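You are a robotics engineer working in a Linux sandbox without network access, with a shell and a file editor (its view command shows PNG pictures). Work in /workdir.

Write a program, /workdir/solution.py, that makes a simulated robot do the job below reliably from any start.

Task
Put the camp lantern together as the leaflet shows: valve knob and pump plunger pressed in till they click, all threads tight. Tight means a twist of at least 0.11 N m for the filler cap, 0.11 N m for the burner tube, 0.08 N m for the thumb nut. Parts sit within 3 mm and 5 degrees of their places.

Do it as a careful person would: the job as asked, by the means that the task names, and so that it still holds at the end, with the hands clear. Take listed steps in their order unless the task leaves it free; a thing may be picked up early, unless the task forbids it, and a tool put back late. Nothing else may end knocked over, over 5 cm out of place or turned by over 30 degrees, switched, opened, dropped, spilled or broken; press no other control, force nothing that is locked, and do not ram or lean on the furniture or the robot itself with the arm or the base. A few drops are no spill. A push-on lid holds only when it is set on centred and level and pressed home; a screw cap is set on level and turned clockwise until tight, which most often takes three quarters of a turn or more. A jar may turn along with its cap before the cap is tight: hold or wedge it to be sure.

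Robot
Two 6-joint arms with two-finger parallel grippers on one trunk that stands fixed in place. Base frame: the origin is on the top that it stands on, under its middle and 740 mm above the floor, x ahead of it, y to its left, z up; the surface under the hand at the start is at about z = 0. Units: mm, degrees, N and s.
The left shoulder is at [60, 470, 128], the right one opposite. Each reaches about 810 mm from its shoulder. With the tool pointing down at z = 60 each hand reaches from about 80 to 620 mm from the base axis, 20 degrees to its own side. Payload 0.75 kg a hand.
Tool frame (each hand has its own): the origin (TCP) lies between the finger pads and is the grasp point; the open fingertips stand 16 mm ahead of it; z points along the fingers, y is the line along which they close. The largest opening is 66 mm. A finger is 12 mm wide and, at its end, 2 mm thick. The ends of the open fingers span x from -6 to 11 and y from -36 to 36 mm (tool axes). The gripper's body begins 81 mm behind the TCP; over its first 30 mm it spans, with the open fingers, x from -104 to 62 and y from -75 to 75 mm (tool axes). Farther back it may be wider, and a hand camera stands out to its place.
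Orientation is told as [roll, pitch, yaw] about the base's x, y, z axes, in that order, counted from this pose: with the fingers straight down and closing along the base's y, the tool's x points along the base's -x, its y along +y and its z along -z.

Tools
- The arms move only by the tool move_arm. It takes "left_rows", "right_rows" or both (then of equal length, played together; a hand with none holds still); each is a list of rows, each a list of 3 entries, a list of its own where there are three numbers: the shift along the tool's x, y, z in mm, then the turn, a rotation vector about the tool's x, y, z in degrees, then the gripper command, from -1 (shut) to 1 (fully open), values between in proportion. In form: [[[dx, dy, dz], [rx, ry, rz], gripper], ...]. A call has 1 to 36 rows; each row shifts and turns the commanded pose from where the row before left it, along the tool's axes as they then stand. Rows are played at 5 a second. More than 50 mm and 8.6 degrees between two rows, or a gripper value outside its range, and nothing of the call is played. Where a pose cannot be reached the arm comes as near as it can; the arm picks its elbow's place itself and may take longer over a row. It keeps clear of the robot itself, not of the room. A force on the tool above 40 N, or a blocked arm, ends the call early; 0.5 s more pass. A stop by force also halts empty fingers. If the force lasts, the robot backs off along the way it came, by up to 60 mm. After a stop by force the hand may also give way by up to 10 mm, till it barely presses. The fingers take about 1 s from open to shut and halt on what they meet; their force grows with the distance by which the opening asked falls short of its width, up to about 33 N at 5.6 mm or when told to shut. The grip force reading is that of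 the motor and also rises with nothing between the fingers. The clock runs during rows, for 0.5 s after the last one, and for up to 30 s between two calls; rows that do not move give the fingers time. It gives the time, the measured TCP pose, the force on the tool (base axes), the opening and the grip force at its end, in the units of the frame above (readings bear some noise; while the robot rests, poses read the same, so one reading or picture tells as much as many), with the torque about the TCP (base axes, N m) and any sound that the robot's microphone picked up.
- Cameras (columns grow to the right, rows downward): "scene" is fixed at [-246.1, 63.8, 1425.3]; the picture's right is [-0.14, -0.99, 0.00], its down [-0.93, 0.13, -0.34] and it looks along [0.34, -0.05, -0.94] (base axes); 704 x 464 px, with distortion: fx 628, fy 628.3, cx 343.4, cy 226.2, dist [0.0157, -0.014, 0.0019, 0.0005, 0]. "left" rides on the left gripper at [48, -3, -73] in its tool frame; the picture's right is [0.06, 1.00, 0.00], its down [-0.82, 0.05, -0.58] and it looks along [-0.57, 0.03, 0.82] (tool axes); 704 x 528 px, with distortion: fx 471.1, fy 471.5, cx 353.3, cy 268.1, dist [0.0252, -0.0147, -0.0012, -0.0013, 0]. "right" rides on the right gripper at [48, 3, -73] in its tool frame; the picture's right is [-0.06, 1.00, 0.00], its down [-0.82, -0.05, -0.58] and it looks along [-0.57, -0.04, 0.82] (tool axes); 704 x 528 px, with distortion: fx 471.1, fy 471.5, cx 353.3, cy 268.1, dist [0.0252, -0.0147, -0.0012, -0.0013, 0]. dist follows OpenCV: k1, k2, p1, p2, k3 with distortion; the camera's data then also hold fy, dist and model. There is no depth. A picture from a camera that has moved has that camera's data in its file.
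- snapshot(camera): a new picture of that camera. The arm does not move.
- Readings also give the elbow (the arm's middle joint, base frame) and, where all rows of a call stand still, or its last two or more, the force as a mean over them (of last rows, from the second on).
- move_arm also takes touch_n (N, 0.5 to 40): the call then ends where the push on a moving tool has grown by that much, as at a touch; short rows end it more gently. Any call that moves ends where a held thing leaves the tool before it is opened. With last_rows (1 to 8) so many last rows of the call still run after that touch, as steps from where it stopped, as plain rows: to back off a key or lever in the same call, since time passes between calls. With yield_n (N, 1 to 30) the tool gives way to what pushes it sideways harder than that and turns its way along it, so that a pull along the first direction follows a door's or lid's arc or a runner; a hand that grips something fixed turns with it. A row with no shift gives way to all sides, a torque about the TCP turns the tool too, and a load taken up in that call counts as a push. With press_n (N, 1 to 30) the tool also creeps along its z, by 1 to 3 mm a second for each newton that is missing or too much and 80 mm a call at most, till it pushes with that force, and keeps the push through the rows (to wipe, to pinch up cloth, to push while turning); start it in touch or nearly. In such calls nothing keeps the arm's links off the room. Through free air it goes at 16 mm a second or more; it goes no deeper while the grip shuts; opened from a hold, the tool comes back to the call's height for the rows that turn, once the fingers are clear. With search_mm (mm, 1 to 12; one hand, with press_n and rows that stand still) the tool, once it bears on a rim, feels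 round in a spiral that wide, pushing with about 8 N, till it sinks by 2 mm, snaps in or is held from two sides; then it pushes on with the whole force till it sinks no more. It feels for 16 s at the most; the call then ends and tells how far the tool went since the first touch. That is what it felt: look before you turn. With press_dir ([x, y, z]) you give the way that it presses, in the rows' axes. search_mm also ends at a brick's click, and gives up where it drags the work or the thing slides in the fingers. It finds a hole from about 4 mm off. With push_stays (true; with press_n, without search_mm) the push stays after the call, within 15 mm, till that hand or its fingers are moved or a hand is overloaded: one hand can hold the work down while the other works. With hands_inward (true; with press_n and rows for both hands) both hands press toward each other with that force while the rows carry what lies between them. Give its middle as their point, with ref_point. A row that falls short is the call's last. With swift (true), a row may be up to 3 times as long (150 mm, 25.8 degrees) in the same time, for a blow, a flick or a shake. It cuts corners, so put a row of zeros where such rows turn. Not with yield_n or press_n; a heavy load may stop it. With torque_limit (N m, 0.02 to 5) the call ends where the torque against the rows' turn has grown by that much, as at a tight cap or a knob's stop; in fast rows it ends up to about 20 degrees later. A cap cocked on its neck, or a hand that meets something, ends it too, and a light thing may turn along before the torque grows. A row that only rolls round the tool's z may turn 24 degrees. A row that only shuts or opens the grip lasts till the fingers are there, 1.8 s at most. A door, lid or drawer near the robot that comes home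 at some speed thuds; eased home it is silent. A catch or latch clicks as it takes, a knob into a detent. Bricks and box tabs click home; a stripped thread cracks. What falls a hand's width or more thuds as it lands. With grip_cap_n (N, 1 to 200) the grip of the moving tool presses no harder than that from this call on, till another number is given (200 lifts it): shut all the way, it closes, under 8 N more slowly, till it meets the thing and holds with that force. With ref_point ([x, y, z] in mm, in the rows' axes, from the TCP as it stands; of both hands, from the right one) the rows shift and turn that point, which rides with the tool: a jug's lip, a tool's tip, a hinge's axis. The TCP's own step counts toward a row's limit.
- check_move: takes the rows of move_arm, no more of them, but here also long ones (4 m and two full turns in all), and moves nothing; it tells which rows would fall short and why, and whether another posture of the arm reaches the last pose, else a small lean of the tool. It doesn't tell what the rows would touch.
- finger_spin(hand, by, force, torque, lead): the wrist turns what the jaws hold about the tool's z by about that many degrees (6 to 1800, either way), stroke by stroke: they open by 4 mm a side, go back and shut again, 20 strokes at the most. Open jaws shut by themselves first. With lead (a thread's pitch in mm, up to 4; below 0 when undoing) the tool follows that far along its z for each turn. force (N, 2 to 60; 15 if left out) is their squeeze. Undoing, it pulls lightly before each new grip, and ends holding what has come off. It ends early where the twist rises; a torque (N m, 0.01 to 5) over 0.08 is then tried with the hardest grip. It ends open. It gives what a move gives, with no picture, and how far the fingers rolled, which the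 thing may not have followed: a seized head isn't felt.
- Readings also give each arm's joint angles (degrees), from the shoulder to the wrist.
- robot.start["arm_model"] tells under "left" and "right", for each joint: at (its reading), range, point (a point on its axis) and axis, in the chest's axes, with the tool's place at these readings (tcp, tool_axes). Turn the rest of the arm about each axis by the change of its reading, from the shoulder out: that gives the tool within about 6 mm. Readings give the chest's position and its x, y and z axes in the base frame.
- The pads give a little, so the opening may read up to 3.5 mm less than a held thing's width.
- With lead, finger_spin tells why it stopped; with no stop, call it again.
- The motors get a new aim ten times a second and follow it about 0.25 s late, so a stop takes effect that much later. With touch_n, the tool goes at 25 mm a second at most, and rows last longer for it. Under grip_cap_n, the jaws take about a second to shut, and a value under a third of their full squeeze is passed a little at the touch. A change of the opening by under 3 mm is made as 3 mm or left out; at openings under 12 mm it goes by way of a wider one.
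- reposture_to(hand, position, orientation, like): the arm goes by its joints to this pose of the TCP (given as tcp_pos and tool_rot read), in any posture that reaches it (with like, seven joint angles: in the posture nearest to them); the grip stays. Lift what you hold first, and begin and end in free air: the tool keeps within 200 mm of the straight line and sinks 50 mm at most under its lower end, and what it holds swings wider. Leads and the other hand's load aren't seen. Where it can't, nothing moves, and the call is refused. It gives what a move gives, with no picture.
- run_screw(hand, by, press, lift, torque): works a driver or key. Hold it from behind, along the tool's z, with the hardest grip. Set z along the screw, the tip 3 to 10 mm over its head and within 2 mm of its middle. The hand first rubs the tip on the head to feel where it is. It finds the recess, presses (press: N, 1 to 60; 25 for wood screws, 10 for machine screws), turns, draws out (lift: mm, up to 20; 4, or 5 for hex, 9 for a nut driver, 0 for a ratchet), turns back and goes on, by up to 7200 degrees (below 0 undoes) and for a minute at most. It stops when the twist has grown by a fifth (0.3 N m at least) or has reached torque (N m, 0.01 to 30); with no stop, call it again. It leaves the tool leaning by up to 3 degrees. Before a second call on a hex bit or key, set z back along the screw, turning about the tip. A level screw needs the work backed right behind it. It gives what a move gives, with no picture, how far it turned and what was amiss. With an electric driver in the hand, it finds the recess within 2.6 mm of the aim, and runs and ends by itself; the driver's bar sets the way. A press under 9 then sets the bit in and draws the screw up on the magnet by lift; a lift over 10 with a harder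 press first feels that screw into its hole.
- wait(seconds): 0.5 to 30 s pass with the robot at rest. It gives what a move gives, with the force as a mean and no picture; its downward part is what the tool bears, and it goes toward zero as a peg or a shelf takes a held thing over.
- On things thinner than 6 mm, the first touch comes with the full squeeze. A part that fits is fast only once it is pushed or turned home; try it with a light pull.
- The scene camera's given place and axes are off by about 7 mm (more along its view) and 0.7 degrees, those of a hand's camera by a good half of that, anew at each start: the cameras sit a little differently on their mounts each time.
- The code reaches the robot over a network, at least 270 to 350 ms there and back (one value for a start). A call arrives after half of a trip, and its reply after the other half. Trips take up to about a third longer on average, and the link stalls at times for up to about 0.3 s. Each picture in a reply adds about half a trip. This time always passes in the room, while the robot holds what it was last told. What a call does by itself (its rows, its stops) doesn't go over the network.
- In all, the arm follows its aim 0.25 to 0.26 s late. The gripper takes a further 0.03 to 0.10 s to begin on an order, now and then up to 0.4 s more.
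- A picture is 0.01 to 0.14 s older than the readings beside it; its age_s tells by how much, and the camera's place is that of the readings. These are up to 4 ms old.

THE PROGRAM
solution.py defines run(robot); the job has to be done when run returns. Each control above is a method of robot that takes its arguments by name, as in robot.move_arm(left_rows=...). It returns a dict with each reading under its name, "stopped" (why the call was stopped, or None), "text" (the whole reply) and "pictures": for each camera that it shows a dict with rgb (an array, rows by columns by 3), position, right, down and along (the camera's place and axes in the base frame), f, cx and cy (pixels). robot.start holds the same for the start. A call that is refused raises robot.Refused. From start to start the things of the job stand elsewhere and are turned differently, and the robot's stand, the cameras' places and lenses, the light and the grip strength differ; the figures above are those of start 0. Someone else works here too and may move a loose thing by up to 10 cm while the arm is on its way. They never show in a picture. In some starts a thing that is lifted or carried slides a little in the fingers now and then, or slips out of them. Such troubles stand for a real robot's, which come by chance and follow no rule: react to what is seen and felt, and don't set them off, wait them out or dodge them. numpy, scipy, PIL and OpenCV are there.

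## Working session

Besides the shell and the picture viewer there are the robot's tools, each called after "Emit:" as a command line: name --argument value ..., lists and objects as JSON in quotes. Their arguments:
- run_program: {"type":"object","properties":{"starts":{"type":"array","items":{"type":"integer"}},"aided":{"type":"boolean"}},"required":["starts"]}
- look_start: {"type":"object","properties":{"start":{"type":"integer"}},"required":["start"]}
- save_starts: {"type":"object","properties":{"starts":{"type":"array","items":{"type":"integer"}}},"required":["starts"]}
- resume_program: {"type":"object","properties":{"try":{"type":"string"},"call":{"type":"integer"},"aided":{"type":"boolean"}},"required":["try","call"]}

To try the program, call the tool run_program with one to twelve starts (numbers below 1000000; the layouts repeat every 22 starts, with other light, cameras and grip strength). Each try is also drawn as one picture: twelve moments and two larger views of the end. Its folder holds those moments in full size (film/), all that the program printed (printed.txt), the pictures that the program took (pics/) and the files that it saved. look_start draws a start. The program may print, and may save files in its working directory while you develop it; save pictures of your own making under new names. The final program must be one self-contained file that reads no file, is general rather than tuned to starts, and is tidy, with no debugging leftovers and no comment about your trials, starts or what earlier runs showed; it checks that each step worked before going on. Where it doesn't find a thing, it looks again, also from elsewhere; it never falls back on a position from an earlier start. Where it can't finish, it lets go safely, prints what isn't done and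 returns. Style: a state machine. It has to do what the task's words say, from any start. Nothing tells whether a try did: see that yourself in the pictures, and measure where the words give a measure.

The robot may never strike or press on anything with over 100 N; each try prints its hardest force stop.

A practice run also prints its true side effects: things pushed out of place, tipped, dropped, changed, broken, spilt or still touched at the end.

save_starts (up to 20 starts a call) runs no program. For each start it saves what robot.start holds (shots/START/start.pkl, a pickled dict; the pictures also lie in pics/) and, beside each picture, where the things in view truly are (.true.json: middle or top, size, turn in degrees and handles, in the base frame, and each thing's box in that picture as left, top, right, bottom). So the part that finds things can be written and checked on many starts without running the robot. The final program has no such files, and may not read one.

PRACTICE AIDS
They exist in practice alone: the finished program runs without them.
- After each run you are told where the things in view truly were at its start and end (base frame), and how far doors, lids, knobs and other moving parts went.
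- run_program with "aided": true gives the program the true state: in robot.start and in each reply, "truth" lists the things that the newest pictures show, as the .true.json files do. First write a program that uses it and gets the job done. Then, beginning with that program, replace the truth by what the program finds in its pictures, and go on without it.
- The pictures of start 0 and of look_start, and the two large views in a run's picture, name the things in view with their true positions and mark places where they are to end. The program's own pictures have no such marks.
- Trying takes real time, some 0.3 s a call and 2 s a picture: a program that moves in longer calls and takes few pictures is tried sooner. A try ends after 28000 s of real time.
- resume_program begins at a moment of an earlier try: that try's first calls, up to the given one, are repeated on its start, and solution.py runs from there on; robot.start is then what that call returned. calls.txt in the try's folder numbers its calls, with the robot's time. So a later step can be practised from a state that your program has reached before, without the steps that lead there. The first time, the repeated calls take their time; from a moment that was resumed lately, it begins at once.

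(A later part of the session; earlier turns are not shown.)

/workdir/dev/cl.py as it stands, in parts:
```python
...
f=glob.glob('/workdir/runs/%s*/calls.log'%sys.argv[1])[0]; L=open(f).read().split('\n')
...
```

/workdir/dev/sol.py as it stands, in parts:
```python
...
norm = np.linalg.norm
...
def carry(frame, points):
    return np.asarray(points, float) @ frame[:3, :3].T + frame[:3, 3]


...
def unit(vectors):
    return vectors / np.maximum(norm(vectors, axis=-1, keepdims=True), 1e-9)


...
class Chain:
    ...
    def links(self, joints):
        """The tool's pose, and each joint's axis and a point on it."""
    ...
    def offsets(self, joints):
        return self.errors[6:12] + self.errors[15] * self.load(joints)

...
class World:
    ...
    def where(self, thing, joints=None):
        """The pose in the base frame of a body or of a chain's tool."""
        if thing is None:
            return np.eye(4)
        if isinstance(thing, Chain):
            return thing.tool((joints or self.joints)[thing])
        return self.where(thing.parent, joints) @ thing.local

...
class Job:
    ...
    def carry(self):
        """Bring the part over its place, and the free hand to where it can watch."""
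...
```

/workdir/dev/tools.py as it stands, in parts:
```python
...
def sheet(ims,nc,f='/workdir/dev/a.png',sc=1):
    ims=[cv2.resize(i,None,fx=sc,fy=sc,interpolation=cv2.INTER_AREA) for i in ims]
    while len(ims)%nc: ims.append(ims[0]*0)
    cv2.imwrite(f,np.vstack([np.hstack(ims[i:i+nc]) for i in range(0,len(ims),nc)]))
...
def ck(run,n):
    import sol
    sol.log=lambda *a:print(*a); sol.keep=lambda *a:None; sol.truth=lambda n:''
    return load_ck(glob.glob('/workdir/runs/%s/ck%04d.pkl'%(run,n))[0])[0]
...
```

```bash
cd /workdir; cat > dev/lg.sh <<'E'
#!/bin/bash
# usage: lg.sh run-glob [grep -v pattern] [width]
cd /workdir; d=$(ls -d runs/${1}* | tail -1); grep -Ev "${2:- track | try | aligned | gripped | stroke |== (approach|pick|leave|check|tighten|snug|deliver|carry|insert|set_down)}" $d/log.txt | sed -E 's/^ *//; s/ +/ /g' | cut -c1-${3:-150}
E
dev/lg.sh 022_start8 | grep -v regrip
```

```text
0 0s == survey tank 0s
36 60s {'tank': '0.79', 'lunger': '0.62', 'e knob': '0.86', 'er cap': '0.81', 'collar': '0.79', 'er pan': '0.78', 'r tube': '0.76', 'mantle': '0.64', 
36 60s == plan tank 97s
51 116s set down [3.1 -4.3 1.0 -1.3 -0.9 0.2]
56 123s == plan tank 157s
56 123s == plan pump plunger 157s
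56 123s leg burner tube left 0.47 [-0.0 0.0 79.0 0.0 180.0 0.0] [225.0 155.0 0.0] False
73 158s set down [1.5 -1.5 -0.2 -0.3 -0.2 0.2]
78 165s == plan pump plunger 208s
78 165s leg pump plunger left 8.42 [11.0 0.0 63.0 -0.0 -90.0 -0.0] [205.0 -52.4 7.0] False
92 195s set down [-1.9 -1.1 -0.3 0.1 0.3 -0.6]
97 202s == plan pump plunger 253s
97 202s leg pump plunger left 5.77 [11.0 0.0 32.0 -0.0 -90.0 -0.0] rest True
113 225s == hand_over pump plunger 279s
149 287s lowered [0.6 0.1 46.2 0.1]
150 290s inserted [0.8 0.3 0.2 0.4] [322.0, -63.0] z[16.0, 91.0] y101.0 t0 [332.0, -115.0] z[0.0, 140.0] y102.0 t0
154 297s == push_home pump plunger 377s
161 311s 10 [1.1 -0.4 15.7] ()
162 315s sound (snap)
162 315s 20 [1.2 -0.9 15.1] (snap)
168 323s checked [0.0 -1.0 -0.9 1.2] [322.0, -63.0] z[15.0, 90.0] y101.0 t0 [333.0, -115.0] z[0.0, 140.0] y101.0 t0
168 323s == plan valve knob 409s
168 323s leg valve knob left 7.87 [-0.0 0.0 20.0 0.0 180.0 0.0] [220.0 -20.0 0.0] False
191 362s set down [0.1 0.9 -0.7 0.1 -0.0 -0.2]
196 368s == plan valve knob 461s
196 368s leg valve knob right 1.52 [-0.0 0.0 20.0 0.0 180.0 0.0] rest False
222 413s lowered [0.3 -0.4 5.1 0.3]
223 415s inserted [1.0 0.3 1.8 0.8] [385.0, -104.0] z[71.0, 92.0] y104.0 t1 [333.0, -115.0] z[0.0, 140.0] y101.0 t0
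227 421s == push_home valve knob 529s
234 436s 10 [0.6 -0.1 15.0] ()
235 439s 20 [0.5 -0.1 15.0] ()
236 442s sound (snap)
236 442s 30 [0.3 -0.4 14.5] (snap)
242 450s checked [0.2 -0.1 0.6 0.1] [386.0, -104.0] z[70.0, 90.0] y104.0 t0 [333.0, -115.0] z[0.0, 140.0] y102.0 t0
242 450s == plan filler cap 568s
242 450s leg filler cap left 8.36 [-0.0 0.0 20.0 0.0 180.0 0.0] [200.0 -15.0 0.0] False
259 482s set down [-0.8 0.9 -0.7 0.1 -0.1 -0.1]
264 489s == plan filler cap 614s
264 489s leg filler cap right 2.09 [-0.0 0.0 20.0 0.0 180.0 0.0] rest False
291 536s lowered [0.7 -0.7 3.9 0.7]
292 538s inserted [0.8 -0.7 3.8 0.9] [343.0, -167.0] z[74.0, 93.0] y-35.0 t0 [333.0, -115.0] z[0.0, 140.0] y102.0 t0
315 586s snug (0.40 0.36 0.37) ()
321 593s checked [-0.1 -0.2 0.0 0.3] [335.0, -173.0] z[70.0, 89.0] y-40.0 t0 [328.0, -120.0] z[0.0, 140.0] y97.0 t0
321 593s == plan steel collar 760s
321 593s leg steel collar left 9.29 [-3.5 0.0 40.1 0.0 150.0 0.0] rest False
350 648s lowered [0.7 -1.3 2.1 0.3]
351 649s inserted [1.1 -1.2 0.9 0.4] [328.0, -122.0] z[70.0, 115.0] y36.0 t2 [328.0, -120.0] z[0.0, 140.0] y97.0 t0
357 655s checked [-0.1 -0.9 -0.1 0.7] [328.0, -121.0] z[70.0, 112.0] y36.0 t0 [328.0, -121.0] z[0.0, 140.0] y97.0 t0
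357 655s == plan burner pan 845s
357 655s leg burner pan right 1.29 [-0.0 0.0 20.5 0.0 180.0 0.0] rest False
381 700s lowered [0.7 0.1 18.3 0.6]
382 703s inserted [0.7 0.6 0.8 0.1] [329.0, -120.0] z[112.0, 126.0] y-116.0 t0 [328.0, -120.0] z[0.0, 140.0] y97.0 t0
388 709s checked [-0.1 0.8 0.7 0.5] [328.0, -120.0] z[112.0, 126.0] y-116.0 t0 [328.0, -120.0] z[0.0, 140.0] y97.0 t0
388 709s == plan burner tube 916s
388 709s leg burner tube left 5.96 [-0.0 0.0 79.0 0.0 180.0 0.0] [195.0 -15.0 0.0] False
402 736s set down [0.3 0.9 -1.2 0.1 -0.0 -0.5]
407 743s == plan burner tube 957s
407 743s leg burner tube right 0.88 [-0.0 0.0 79.0 0.0 180.0 0.0] rest False
436 793s lowered [-0.3 -0.5 3.9 0.4]
437 795s inserted [0.1 -0.2 3.9 0.1] [328.0, -120.0] z[130.0, 260.0] y-152.0 t0 [328.0, -120.0] z[0.0, 140.0] y97.0 t0
479 874s snug (0.20 0.11 0.21) ()
485 881s checked [-0.3 0.3 -0.1 0.1] [327.0, -122.0] z[126.0, 256.0] y-162.0 t0 [327.0, -122.0] z[0.0, 140.0] y96.0 t0
485 881s == plan mesh mantle 1159s
485 881s leg mesh mantle right 7.16 [-3.5 0.0 40.1 0.0 150.0 0.0] rest False
505 917s !! TROUBLE the fingers did not close on it
505 917s == recover mesh mantle 1212s
508 923s == plan mesh mantle 1219s
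513 935s search mesh mantle 2 True [501.0, 63.0] z[-2.0, 36.0] y-90.0 t90
513 935s leg mesh mantle left 14.77 [6.8 0.0 13.2 0.0 -75.0 0.0] rest True
525 960s == hand_over mesh mantle 1263s
555 1026s lowered [0.4 -1.5 57.4 0.4]
556 1029s inserted [0.7 -1.0 0.1 0.2] [328.0, -122.0] z[146.0, 191.0] y9.0 t0 [328.0, -122.0] z[0.0, 140.0] y96.0 t0
562 1036s checked [-0.3 -0.2 0.4 0.3] [328.0, -122.0] z[146.0, 191.0] y9.0 t0 [328.0, -122.0] z[0.0, 140.0] y96.0 t0
562 1036s == plan lantern globe 1377s
562 1036s leg lantern globe right 3.98 [-1.8 42.5 99.8 0.0 165.0 0.0] rest False
587 1086s lowered [1.8 0.4 0.6 0.6]
587 1086s inserted [1.8 0.4 0.6 0.6] [329.0, -121.0] z[116.0, 216.0] y-52.0 t0 [328.0, -122.0] z[0.0, 140.0] y96.0 t0
593 1093s checked [0.8 0.7 0.3 0.4] [329.0, -122.0] z[116.0, 216.0] y-52.0 t0 [328.0, -122.0] z[0.0, 140.0] y96.0 t0
593 1093s == plan globe guard 1464s
593 1093s leg globe guard right 4.66 [-1.8 49.3 101.8 0.0 165.0 0.0] rest False
602 1115s !! TROUBLE the right arm fell short: stopped in row 6 (right hand): the held thing left the tool; the commanded pose is now the measured one
602 1115s == recover globe guard 1487s
609 1128s == plan globe guard 1497s
614 1136s search globe guard 2 True [448.0, -450.0] z[6.0, 100.0] y-30.0 t0
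614 1136s leg globe guard right 4.69 [-1.8 49.3 101.8 0.0 165.0 0.0] rest False
646 1188s checked [1.3 1.7 0.3 0.3] [330.0, -120.0] z[116.0, 210.0] y39.0 t0 [328.0, -122.0] z[0.0, 140.0] y96.0 t0
646 1188s == plan lantern hood 1581s
646 1188s leg lantern hood right 1.64 [-0.0 0.0 29.0 0.0 180.0 0.0] rest False
669 1235s lowered [0.6 0.2 30.9 0.6]
670 1238s inserted [0.4 0.0 0.4 0.3] [329.0, -121.0] z[216.0, 241.0] y-53.0 t0 [328.0, -122.0] z[0.0, 140.0] y96.0 t0
676 1244s checked [0.4 0.6 0.1 0.3] [329.0, -121.0] z[216.0, 241.0] y-53.0 t0 [328.0, -122.0] z[0.0, 140.0] y96.0 t0
676 1244s == plan thumb nut 1647s
676 1244s leg thumb nut left 10.05 [-0.0 0.0 19.0 0.0 180.0 0.0] [210.0 -5.0 0.0] False
694 1278s set down [-0.1 -0.2 1.2 -0.3 -0.1 -0.0]
699 1285s == plan thumb nut 1680s
699 1285s leg thumb nut right 3.33 [-0.0 0.0 19.0 0.0 180.0 0.0] rest False
722 1330s lowered [-0.3 -0.9 11.6 1.5]
723 1332s inserted [-0.0 -0.8 8.0 3.1] [328.0, -122.0] z[247.0, 272.0] y-114.0 t0 [328.0, -122.0] z[0.0, 140.0] y96.0 t0
741 1360s snug (-0.01 0.04 -0.00) ()
796 1478s snug (0.04 0.01 -0.03) ()
812 1505s snug (0.43 0.30 0.30) ()
818 1511s checked [-0.5 -0.2 1.3 1.0] [328.0, -123.0] z[241.0, 266.0] y-125.0 t0 [328.0, -123.0] z[0.0, 140.0] y95.0 t0
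818 1511s == plan 2013s
818 1511s == inspect 2013s
824 1529s inspect ((unger (0.70 0.37)) ( knob (0.52 0.39)) (r cap (0.77 1.00)) (ollar (0.00 0)) (r pan (0.71 1.22)) ( tube (0.00 0)) (antle (0.26 0.52
824 1529s == finish 2029s
```

View /workdir/runs/022_start8/film.png

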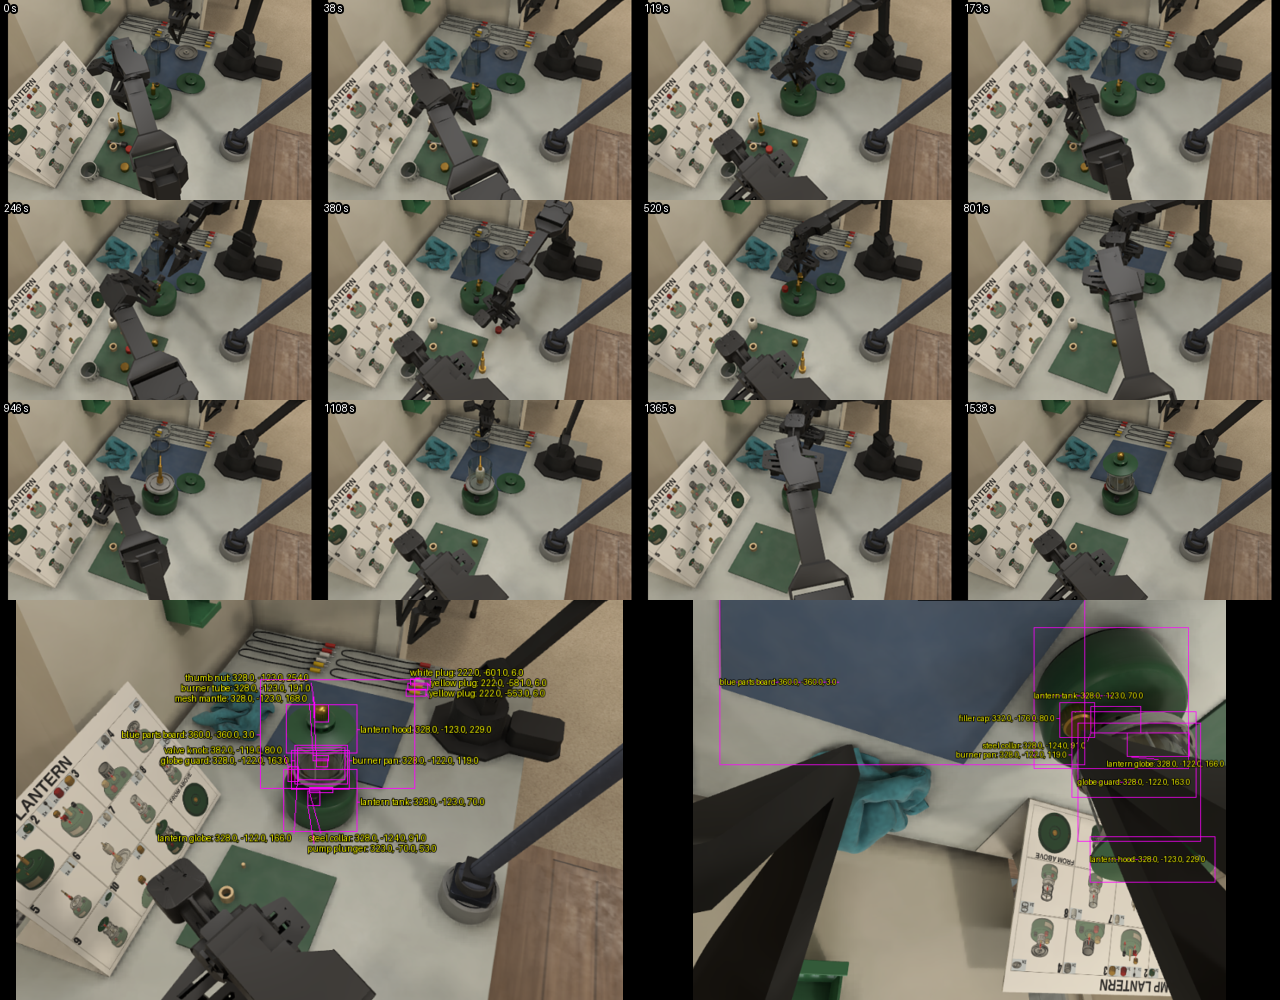

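```bash
cd /workdir; awk '$1>=485 && $1<=505' runs/022_start8/log.txt | cut -c1-140; awk '$1>=593 && $1<=609' runs/022_start8/log.txt | cut -c1-140; echo; dev/lg.sh 022_start15 | grep -E "TROUBLE|leg |search|checked|snug|sound|recover" | cut -c1-125; cat dev/cl.py
```

```text
 485   881s track burner tube 1 (0.70 0.68) (1.83 2.89)
 485   881s checked [-0.3 0.3 -0.1 0.1] [327.0, -122.0] z[126.0, 256.0] y-162.0 t0 [327.0, -122.0] z[0.0, 140.0] y96.0 t0
 485   881s == plan mesh mantle 1159s
 485   881s leg mesh mantle right 7.16 [-3.5 0.0 40.1 0.0 150.0 0.0] rest False
 485   881s == approach mesh mantle 1159s
 488   891s track mesh mantle 1 (0.78) (1.00)
 488   891s == pick mesh mantle 1168s
 490   894s track mesh mantle 1 (0.80) (1.00)
 505   917s gripped 0.00 [-0.0 1.0 0.2 0.3 0.5 0.3]
 505   917s !! TROUBLE the fingers did not close on it
 505   917s == recover mesh mantle 1212s
 593  1093s track lantern globe 1 (0.50 0.63) (1.67 5.03)
 593  1093s track lantern globe 4 (0.50 0.63) (1.67 5.03)
 593  1093s checked [0.8 0.7 0.3 0.4] [329.0, -122.0] z[116.0, 216.0] y-52.0 t0 [328.0, -122.0] z[0.0, 140.0] y96.0 t0
 593  1093s == plan globe guard 1464s
 593  1093s leg globe guard right 4.66 [-1.8 49.3 101.8 0.0 165.0 0.0] rest False
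 593  1093s == approach globe guard 1464s
 596  1103s track globe guard 1 (0.78) (0.62)
 596  1103s == pick globe guard 1474s
 598  1106s track globe guard 1 (0.56) (0.49)
 601  1112s gripped 2.20 [-0.0 0.1 -0.8 -0.0 0.1 -0.2]
 602  1115s !! TROUBLE the right arm fell short: stopped in row 6 (right hand): the held thing left the tool; the commanded pose is now the 
 602  1115s == recover globe guard 1487s
 609  1128s == plan globe guard 1497s

36 60s leg pump plunger left 7.45 [-11.0 0.0 32.0 0.0 90.0 0.0] rest True
94 192s sound (snap)
100 201s checked [-1.0 -0.0 -0.6 0.6] [264.0, -56.0] z[15.0, 90.0] y10.0 t0 [312.0, -78.0] z[0.0, 140.0] y156.0 t0
100 201s leg valve knob left 3.22 [-0.0 0.0 20.0 0.0 180.0 0.0] rest False
166 312s sound (snap)
168 316s !! TROUBLE the left arm cannot reach a pose
168 316s == recover valve knob 434s
171 322s leg valve knob right 1.12 [-0.0 0.0 20.0 0.0 180.0 0.0] rest False
176 329s checked [-0.0 -0.1 1.1 0.3] [334.0, -29.0] z[70.0, 90.0] y174.0 t0 [312.0, -78.0] z[0.0, 140.0] y156.0 t0
176 329s leg filler cap left 8.37 [-0.0 0.0 20.0 0.0 180.0 0.0] [195.0 5.0 0.0] False
185 350s search filler cap 3 True [319.0, 128.0] z[6.0, 25.0] y69.0 t0
185 350s leg filler cap left 8.45 [-0.0 0.0 20.0 0.0 180.0 0.0] [195.0 5.0 0.0] False
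203 382s leg filler cap right 2.06 [-0.0 0.0 20.0 0.0 180.0 0.0] rest False
255 482s snug (0.23 0.33 0.41) ()
261 488s checked [0.3 -0.2 -0.1 0.2] [355.0, -106.0] z[70.0, 89.0] y-7.0 t0 [307.0, -83.0] z[0.0, 140.0] y154.0 t0
261 488s leg steel collar left 7.47 [-3.5 0.0 40.1 0.0 150.0 0.0] rest False
269 508s search mesh mantle 2 True [506.0, 53.0] z[-8.0, 40.0] y-89.0 t90
269 508s leg steel collar left 7.54 [-3.5 0.0 40.1 0.0 150.0 0.0] rest False
273 522s search mesh mantle 0 False [506.0, 53.0] z[-8.0, 40.0] y-89.0 t90
273 522s search mesh mantle 0 False [506.0, 53.0] z[-8.0, 40.0] y-89.0 t90
273 522s leg steel collar left 7.54 [-3.5 0.0 40.1 0.0 150.0 0.0] rest False
301 567s checked [0.2 -0.6 0.0 0.4] [307.0, -83.0] z[70.0, 112.0] y-81.0 t0 [307.0, -83.0] z[0.0, 140.0] y154.0 t0
301 567s leg burner pan right 1.19 [-0.0 0.0 20.5 0.0 180.0 0.0] rest False
330 618s checked [-0.2 -1.0 0.0 0.9] [307.0, -84.0] z[112.0, 126.0] y-48.0 t0 [307.0, -83.0] z[0.0, 140.0] y154.0 t0
330 618s leg burner tube left 6.24 [-0.0 0.0 79.0 0.0 180.0 0.0] [195.0 0.0 0.0] False
353 660s leg burner tube right 1.00 [-0.0 0.0 79.0 0.0 180.0 0.0] rest False
426 793s snug (0.19 0.11 0.18 0.13 0.12 0.17 0.10 0.15 0.14 0.18 0.13 0.17 0.15 0.16) ()
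432 802s checked [-0.1 0.1 -0.2 0.1] [307.0, -83.0] z[126.0, 256.0] y-137.0 t0 [307.0, -83.0] z[0.0, 140.0] y154.0 t0
432 802s leg mesh mantle right 37.56 [10.6 0.0 12.2 0.0 -75.0 0.0] rest True
435 817s !! TROUBLE the hand has no room there
435 817s == recover mesh mantle 1124s
435 817s !! TROUBLE no hand can take it where it lies
435 817s == recover mesh mantle 1129s
435 817s search mesh mantle 0 False [506.0, 53.0] z[-8.0, 40.0] y-89.0 t90
436 828s search mesh mantle 0 False [506.0, 53.0] z[-8.0, 40.0] y-89.0 t90
469 882s search mesh mantle 16 True [506.0, 53.0] z[-8.0, 40.0] y-89.0 t90
469 882s leg mesh mantle left 15.70 [6.8 0.0 13.2 0.0 -75.0 0.0] rest True
519 1000s checked [-0.4 -0.3 0.3 0.1] [307.0, -84.0] z[146.0, 191.0] y-166.0 t0 [307.0, -83.0] z[0.0, 140.0] y154.0 t0
519 1000s leg lantern globe right 4.20 [-1.8 42.5 99.8 0.0 165.0 0.0] rest False
549 1056s checked [-0.1 0.7 0.4 0.3] [307.0, -83.0] z[116.0, 216.0] y-8.0 t0 [307.0, -83.0] z[0.0, 140.0] y154.0 t0
549 1056s leg globe guard right 4.98 [-1.8 49.3 101.8 0.0 165.0 0.0] rest False
577 1111s checked [0.2 2.4 3.3 1.7] [307.0, -84.0] z[114.0, 220.0] y88.0 t5 [307.0, -83.0] z[0.0, 140.0] y154.0 t0
577 1111s !! TROUBLE it does not sit in its place
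577 1111s == recover globe guard 1532s
580 1120s leg globe guard right 8.94 [-1.8 49.3 101.8 0.0 165.0 0.0] rest False
621 1197s checked [-2.4 -0.4 0.4 0.1] [305.0, -84.0] z[116.0, 210.0] y121.0 t0 [307.0, -83.0] z[0.0, 140.0] y154.0 t0
621 1197s leg lantern hood right 1.80 [-0.0 0.0 29.0 0.0 180.0 0.0] rest False
647 1249s checked [-0.3 -0.1 0.3 0.0] [307.0, -83.0] z[216.0, 241.0] y-52.0 t0 [307.0, -83.0] z[0.0, 140.0] y154.0 t0
647 1249s leg thumb nut left 11.88 [-0.0 0.0 19.0 0.0 180.0 0.0] [215.0 30.0 0.0] False
666 1291s leg thumb nut right 4.34 [-0.0 0.0 19.0 0.0 180.0 0.0] rest False
713 1375s snug (0.01 -0.01 -0.00) ()
760 1474s snug (-0.04 0.06 0.07 0.00 0.03 0.05) ()
775 1504s snug (0.33 0.37 0.15) ()
781 1511s checked [-0.4 -0.1 1.6 1.9] [307.0, -83.0] z[241.0, 266.0] y66.0 t0 [307.0, -83.0] z[0.0, 140.0] y154.0 t0
import sys,re,glob
f=glob.glob('/workdir/runs/%s*/calls.log'%sys.argv[1])[0]; L=open(f).read().split('\n')
a,b=(int(sys.argv[2]),int(sys.argv[3])) if len(sys.argv)>2 else (0,1e9)
for h,t in zip(L[::2],L[1::2]):
    n=int(h.split()[0]); F=[x.strip() for x in t.split(' | ')]
    ex=[x for x in F if x and not re.match(r'clock|left_|right_|chest|(left|right) joints allow',x)]
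    if not a<=n<=b or (len(sys.argv)<3 and not ex): continue
    side='left' if 'left' in h else 'right'; g=lambda k:next((x.split(': ')[1].replace(', ',' ') for x in F if x.startswith(side+k)),'')
    h=re.sub(r"'press_dir': \[.*?\]|'grip_cap_n': 200|move_arm|['{},]",'',h)
    print(h,g('_tcp_pos'),g('_joint'),g('_mean') or g('_contact'),g('_ft'),g('_gripper_w'),ex or '')
```

```bash
cd /workdir; python dev/cl.py 022_start8 489 505 | cut -c1-170; cd dev; python - <<'E'
from tools import *
d='/workdir/runs/022_start8/'; e='/workdir/runs/022_start15/'
import os
print([f for f in sorted(os.listdir(e)) if f[0]=='o' and 260<int(f[1:5])<275 or f[0]=='o' and 432<int(f[1:5])<437])
fs=[d+'o0488r.jpg',d+'o0490r.jpg']+sorted(glob.glob(e+'o026[2-9]*.jpg'))[:3]+sorted(glob.glob(e+'o043[3-5]*.jpg'))
sheet([cv2.imread(f) for f in fs],3,sc=.7)
E
awk '$1>=261 && $1<=273' ../runs/022_start15/log.txt | cut -c1-140; grep "try mesh" ../runs/022_start15/log.txt | cut -c1-100 | head -12
```

```text
489  right_rows: 6  [445.7 49.9 68.3] [55.8 46.9 0.0 51.7 -9.6 54.6 13.8] [-11.41 -17.73 -0.47] [0.29 -0.07 0.06] 45.9 
490 snapshot camera: right      
491  right_rows: 2  [446.3 50.4 68.2] [55.9 46.9 0.0 51.9 -9.9 54.2 14.1] [3.8 5.8 7.0] [-0.17 0.02 -0.04] 45.9 ['the right forearm leant on something, up to 11 N']
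492  right_rows: 2  [444.8 50.5 65.5] [55.9 46.8 0.0 52.5 -9.7 53.7 14.1] [3.4 8.1 8.2] [-0.24 0.06 -0.03] 45.9 ['the right forearm leant on something, up to 16 N']
493  right_rows: 2  [444.5 51.0 65.2] [55.9 46.7 0.0 52.9 -9.6 53.2 13.9] [5.1 10.9 9.2] [-0.25 0.04 -0.06] 45.9 ['the right forearm leant on something, up to 18 N']
494  right_rows: 2  [444.7 50.5 64.3] [55.9 46.7 0.0 53.1 -9.7 52.9 13.8] [-6.7 -3.9 7.7] [0.24 -0.05 0.03] 45.9 ['the right forearm leant on something, up to 21 N']
495  right_rows: 2  [444.3 50.9 64.1] [55.9 46.7 0.0 53.2 -9.4 52.9 13.6] [-2.2 2.6 9.6] [-0.28 0.06 -0.06] 45.9 ['the right forearm leant on something, up to 20 N']
496  right_rows: 2  [444.1 51.4 64.1] [55.9 46.6 0.0 53.2 -9.3 52.7 13.5] [-4.2 1.5 9.6] [0.11 -0.03 0.02] 45.9 ['the right forearm leant on something, up to 24 N']
497  right_rows: 2  [450.4 41.2 43.9] [54.9 47.9 0.0 54.3 -9.3 52.2 13.7] [0.3 3.6 4.5] [-0.16 0.15 -0.02] 45.9 ['the right forearm leant on something, up to 26 N']
498  right_rows: 2  [450.8 39.8 43.4] [54.9 48.2 0.0 53.6 -9.4 53.2 13.6] [-11.1 -13.9 -2.6] [0.26 -0.08 -0.05] 45.9 ['the right forearm leant on something, up to 5 N']
499  right_rows: 5  [453.0 53.9 33.5] [55.5 52.2 0.0 48.1 -9.4 54.5 13.4] [-13.9 -18.5 0.2] [0.2 -0.19 0.02] 45.9 ['the right forearm leant on something, up to 5 N']
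500  right_rows: 2  [453.7 55.6 34.0] [55.5 52.3 0.0 47.8 -9.3 54.2 13.4] [-8.1 -10.3 -3.1] [0.13 -0.01 0.02] 45.9 
501  right_rows: 2  [454.9 55.5 37.2] [55.5 52.3 0.0 47.2 -9.7 54.8 14.0] [-6.4 -8.3 -5.0] [0.23 -0.07 0.03] 45.9 
502  right_rows: 2  [455.2 56.0 38.1] [55.5 52.3 0.0 47.1 -9.8 54.8 14.6] [2.7 5.6 -3.0] [0.11 0.01 0.02] 45.9 
503  right_rows: 2  [454.7 54.9 38.7] [55.5 52.3 0.0 46.9 -9.8 55.3 14.3] [-0.1 0.6 -5.6] [0.17 -0.12 0.0] 45.9 
504  right_rows: 2  [455.0 55.7 39.9] [55.5 52.3 0.0 46.7 -9.8 55.4 14.2] [-4.2 -3.1 -5.9] [0.16 -0.19 -0.03] 45.9 
505  right_rows: 3 grip_cap_n: 6 [454.2 57.0 41.5] [55.6 52.1 0.0 46.9 -9.8 55.1 14.3] [6.04 10.7 -3.34] [-0.11 0.17 -0.03] 0.0 
['o0261l.jpg', 'o0264l.jpg', 'o0267r.jpg', 'o0269r.jpg', 'o0272l.jpg', 'o0435r.jpg']
 261   488s track filler cap 1 (0.66 0.66) (2.00 3.03)
 261   488s checked [0.3 -0.2 -0.1 0.2] [355.0, -106.0] z[70.0, 89.0] y-7.0 t0 [307.0, -83.0] z[0.0, 140.0] y154.0 t0
 261   488s == plan steel collar 665s
 261   488s leg steel collar left 7.47 [-3.5 0.0 40.1 0.0 150.0 0.0] rest False
 261   488s == approach steel collar 665s
 264   497s track steel collar 1 (0.72) (0.91)
 264   497s == plan steel collar 673s
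 269   508s    try mesh mantle 0.26 0.24 [441.9 -560.3 21.9] 0.27
 269   508s    try mesh mantle 0.26 0.24 [681.4 -558.4 22.2] 0.20
 269   508s    try mesh mantle 0.26 0.27 [442.8 -605.2 22.9] 0.44
 269   508s    try mesh mantle 0.40 0.48 [682.1 -561.1 16.0] 90.53
 269   508s    try mesh mantle 0.40 0.40 [687.9 -566.6 9.7] 88.20
 269   508s    try mesh mantle 0.40 0.40 [685.4 -607.0 16.5] 89.44
 269   508s    try mesh mantle 0.40 0.41 [689.1 -609.5 11.2] 86.43
 269   508s    try mesh mantle 0.40 0.48 [434.7 -611.5 16.6] 89.49
 269   508s    try mesh mantle 0.40 0.25 [435.3 -614.4 12.1] 96.40
 269   508s search mesh mantle 2 True [506.0, 53.0] z[-8.0, 40.0] y-89.0 t90
 269   508s leg steel collar left 7.54 [-3.5 0.0 40.1 0.0 150.0 0.0] rest False
 269   508s == approach steel collar 687s
 272   517s track steel collar 1 (0.75) (0.95)
 272   517s == plan steel collar 695s
 273   522s search mesh mantle 0 False [506.0, 53.0] z[-8.0, 40.0] y-89.0 t90
 273   522s search mesh mantle 0 False [506.0, 53.0] z[-8.0, 40.0] y-89.0 t90
 273   522s leg steel collar left 7.54 [-3.5 0.0 40.1 0.0 150.0 0.0] rest False
 273   522s == approach steel collar 699s
  36    60s    try mesh mantle 0.28 0.32 [531.3 -445.4 24.5] 3.80
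  36    60s    try mesh mantle 0.28 0.31 [528.5 -443.9 28.7] 0.72
  36    60s    try mesh mantle 0.28 0.32 [531.7 -445.0 25.6] 7.48
  36    60s    try mesh mantle 0.28 0.33 [533.7 -446.1 22.5] 0.24
  36    60s    try mesh mantle 0.28 0.18 [445.5 -527.2 22.3] 3.09
  36    60s    try mesh mantle 0.28 0.18 [444.3 -526.2 28.2] 4.38
  36    60s    try mesh mantle 0.28 0.11 [446.0 -529.2 24.9] 10.88
  36    60s    try mesh mantle 0.50 0.58 [505.2 53.5 16.8] 89.45
  36    60s    try mesh mantle 0.50 0.59 [505.3 53.5 16.7] 89.33
  36    60s    try mesh mantle 0.50 0.61 [547.4 -495.4 17.1] 89.68
  36    60s    try mesh mantle 0.50 0.60 [547.0 -494.8 17.7] 91.84
  36    60s    try mesh mantle 0.50 0.41 [520.5 -376.3 17.3] 90.55
```

View /workdir/dev/a.png

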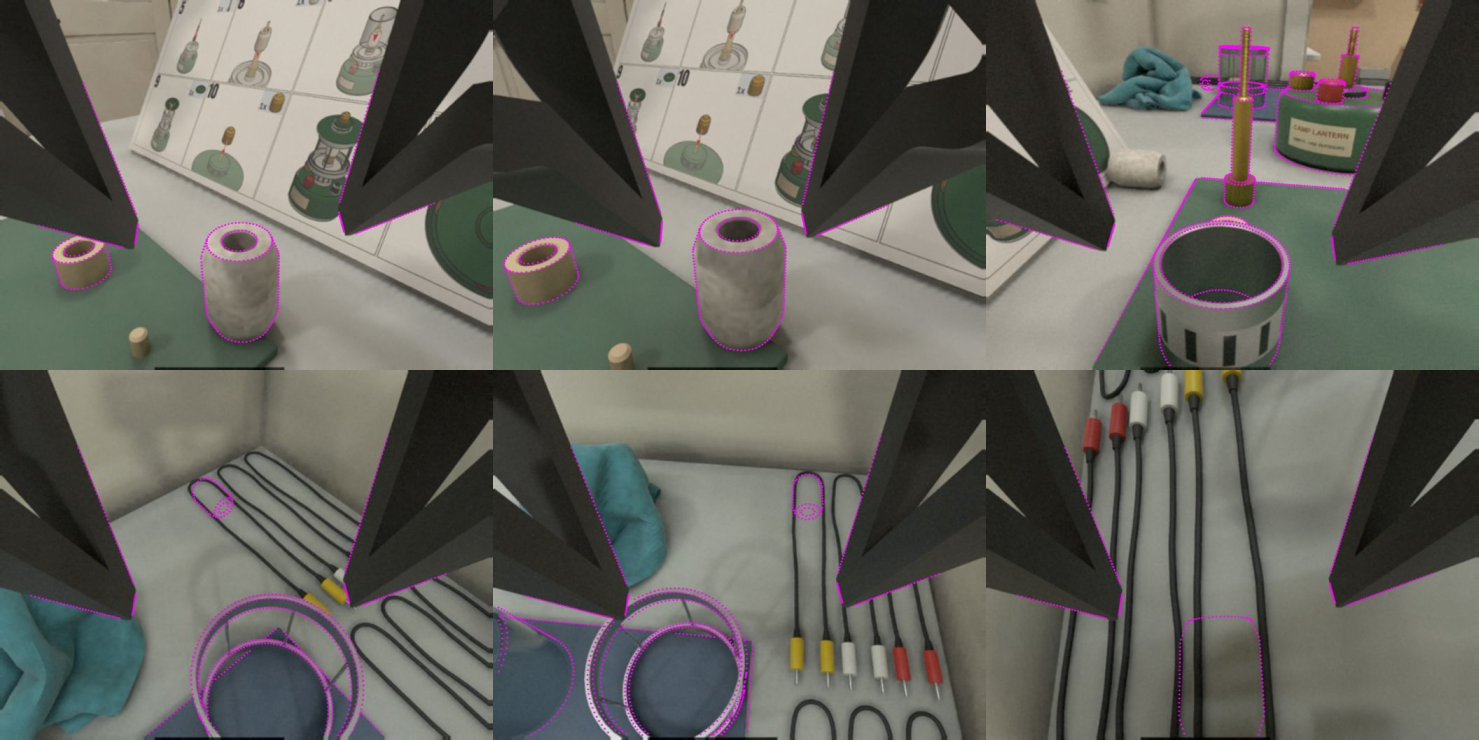

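```bash
cd /workdir; grep -ho "the [a-z]* [a-z ]* \(leant\|struck\|touch\|hit\)[^|]*" runs/0[12]*/calls.log | sed 's/[0-9]\+/N/' | sort | uniq -c; awk '$1>=118 && $1<=168' runs/022_start15/log.txt | grep -v "track" | cut -c1-110 | tr -s ' '; awk '$1>=560 && $1<=577' runs/022_start15/log.txt | cut -c1-110| tr -s ' '; grep -o "right_grip_force: [0-9.]*" runs/022_start8/calls.log | cut -d' ' -f2 | sort -n | tail -1;  grep -o "right_grip_force: [0-9.]*" runs/022_start15/calls.log | cut -d' ' -f2 | sort -n | tail -1; cd dev; python - <<'E'
from tools import *
j=ck('022_start8',488); a=j.arms[0]; w=j.world
for q in ([55.8,46.9,51.7,-9.6,54.6,13.8],[55.9,46.6,53.2,-9.3,52.7,13.5],[54.9,48.2,53.6,-9.4,53.2,13.6],[55.5,52.2,48.1,-9.4,54.5,13.4],[55.5,52.3,47.8,-9.3,54.2,13.4]):
    q=np.array(q); T,ax,P=a.chain.links(q+a.chain.offsets(q)); P=P+a.chain.errors[12:15]
    top=carry(w.where(w['burner tube']),Z*130); e,wr=P[2],P[3]; u=unit(wr-e); s=(top-e)@u; d=top-e-s*u
    print(e,wr,'along',s,'off',d,'side',d@ax[1],norm(d))
E
```

```text
      1 the left tool went since the first touch: [N.0, 0.7, -10.3] 
      1 the left tool went since the first touch: [N.5, -2.0, -8.3] 
      9 the right forearm leant on something, up to N N 
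      1 the right tool went since the first touch: [-N.2, -0.5, -3.6] 
      1 the right tool went since the first touch: [-N.2, -4.4, -27.5] 
      1 the right tool went since the first touch: [N.1, 4.7, -0.9] 
      1 the right tool went since the first touch: [N.2, 1.7, -3.7] 
 122 238s aligned [-0.7 -0.4 16.9 0.5]
 123 242s lowered [0.0 -0.6 13.5 0.1]
 124 243s nudged [0.2 -0.6 13.5 0.5]
 125 244s nudged [0.2 -0.4 17.1 0.6]
 126 246s nudged [0.0 -0.6 17.1 0.6]
 138 258s aligned [-0.3 -0.2 18.4 0.1]
 139 262s lowered [0.5 -0.2 13.3 0.7]
 140 264s nudged [0.5 -0.3 13.2 0.8]
 141 265s nudged [0.6 -0.3 13.2 0.8]
 142 266s nudged [0.3 -0.3 14.8 0.8]
 148 269s aligned [-0.0 -0.5 18.5 1.7]
 149 275s lowered [0.2 -0.1 12.7 1.2]
 150 276s nudged [0.7 -0.2 12.6 0.7]
 151 277s nudged [-0.6 -0.9 16.2 0.4]
 152 279s nudged [0.1 -0.6 16.2 0.3]
 153 284s and): it sank and bears again, or is held from two sides; the commanded pose is now the measured o
 154 286s inserted [0.7 0.3 1.8 0.7] [334.0, -29.0] z[71.0, 93.0] y175.0 t4 [312.0, -78.0] z[0.0, 140.0] y15
 154 286s == leave valve knob 398s
 158 292s == push_home valve knob 405s
 164 306s 10 [0.4 -0.7 15.0] ()
 165 309s 20 [0.3 -0.5 14.8] ()
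 166 312s sound (snap)
 166 312s 30 [-0.1 0.2 13.8] (snap)
 168 316s !! TROUBLE the left arm cannot reach a pose
 168 316s == recover valve knob 434s
 560 1078s track globe guard 1 (0.42) (0.34)
 560 1078s track globe guard 4 (0.34) (0.34)
 560 1078s == carry globe guard 1478s
 562 1088s == insert globe guard 1490s
 564 1088s track globe guard 1 (0.61 0.58) (0.83 5.15)
 567 1092s track globe guard 1 (0.61 0.57) (0.83 5.15)
 567 1092s aligned [0.4 -1.3 145.8 1.3]
 571 1099s track globe guard 1 (0.54 0.57) (1.17 5.66)
 571 1099s track globe guard 4 (0.52 0.58) (1.17 5.65)
 571 1099s aligned [0.5 -0.5 22.0 0.7]
 572 1105s == leave globe guard 1521s
 575 1111s == check globe guard 1526s
 577 1111s track globe guard 1 (0.39 0.58) (1.31 5.68)
 577 1111s track globe guard 4 (0.40 0.59) (1.32 5.59)
 577 1111s checked [0.2 2.4 3.3 1.7] [307.0, -84.0] z[114.0, 220.0] y88.0 t5 [307.0, -83.0] z[0.0, 140.0] y15
 577 1111s !! TROUBLE it does not sit in its place
 577 1111s == recover globe guard 1532s
33.8
33.8
[ 209.12 -273.06  288.04] [379.82 -29.86 246.24] along 188.60196807620594 off [ 19.63 -14.79  -5.88] side -24.56321206071622 25.27044320543499
[ 208.26 -273.5   289.39] [378.   -30.78 241.38] along 189.70358544883146 off [ 20.47 -14.94  -3.15] side -25.33970649559515 25.53990824686809
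[ 214.57 -272.49  282.12] [387.42 -34.27 223.78] along 184.25505998104674 off [15.34 -8.78  9.59] side -17.571678987925903 20.10891508642884
[ 218.3  -262.48  263.42] [389.47 -21.3  212.81] along 170.93109533872152 off [20.24 -9.9  21.3 ] side -22.23328927573575 31.002708064411554
[ 218.43 -262.29  262.94] [389.71 -20.96 213.37] along 170.6895040393005 off [20.18 -9.98 21.14] side -22.233289275735725 30.885532852609117
```

```bash
cd /workdir; ls; wc -l src/*.py
```

```text
dev
pics
runs
shots
solution.py
src
start0
    88 src/10_head.py
   230 src/20_shapes.py
   107 src/30_chain.py
   199 src/40_view.py
   259 src/50_world.py
    99 src/60_room.py
   232 src/70_arm.py
   337 src/80_plan.py
   161 src/84_find.py
   180 src/85_eyes.py
   440 src/90_job.py
  2332 total
```

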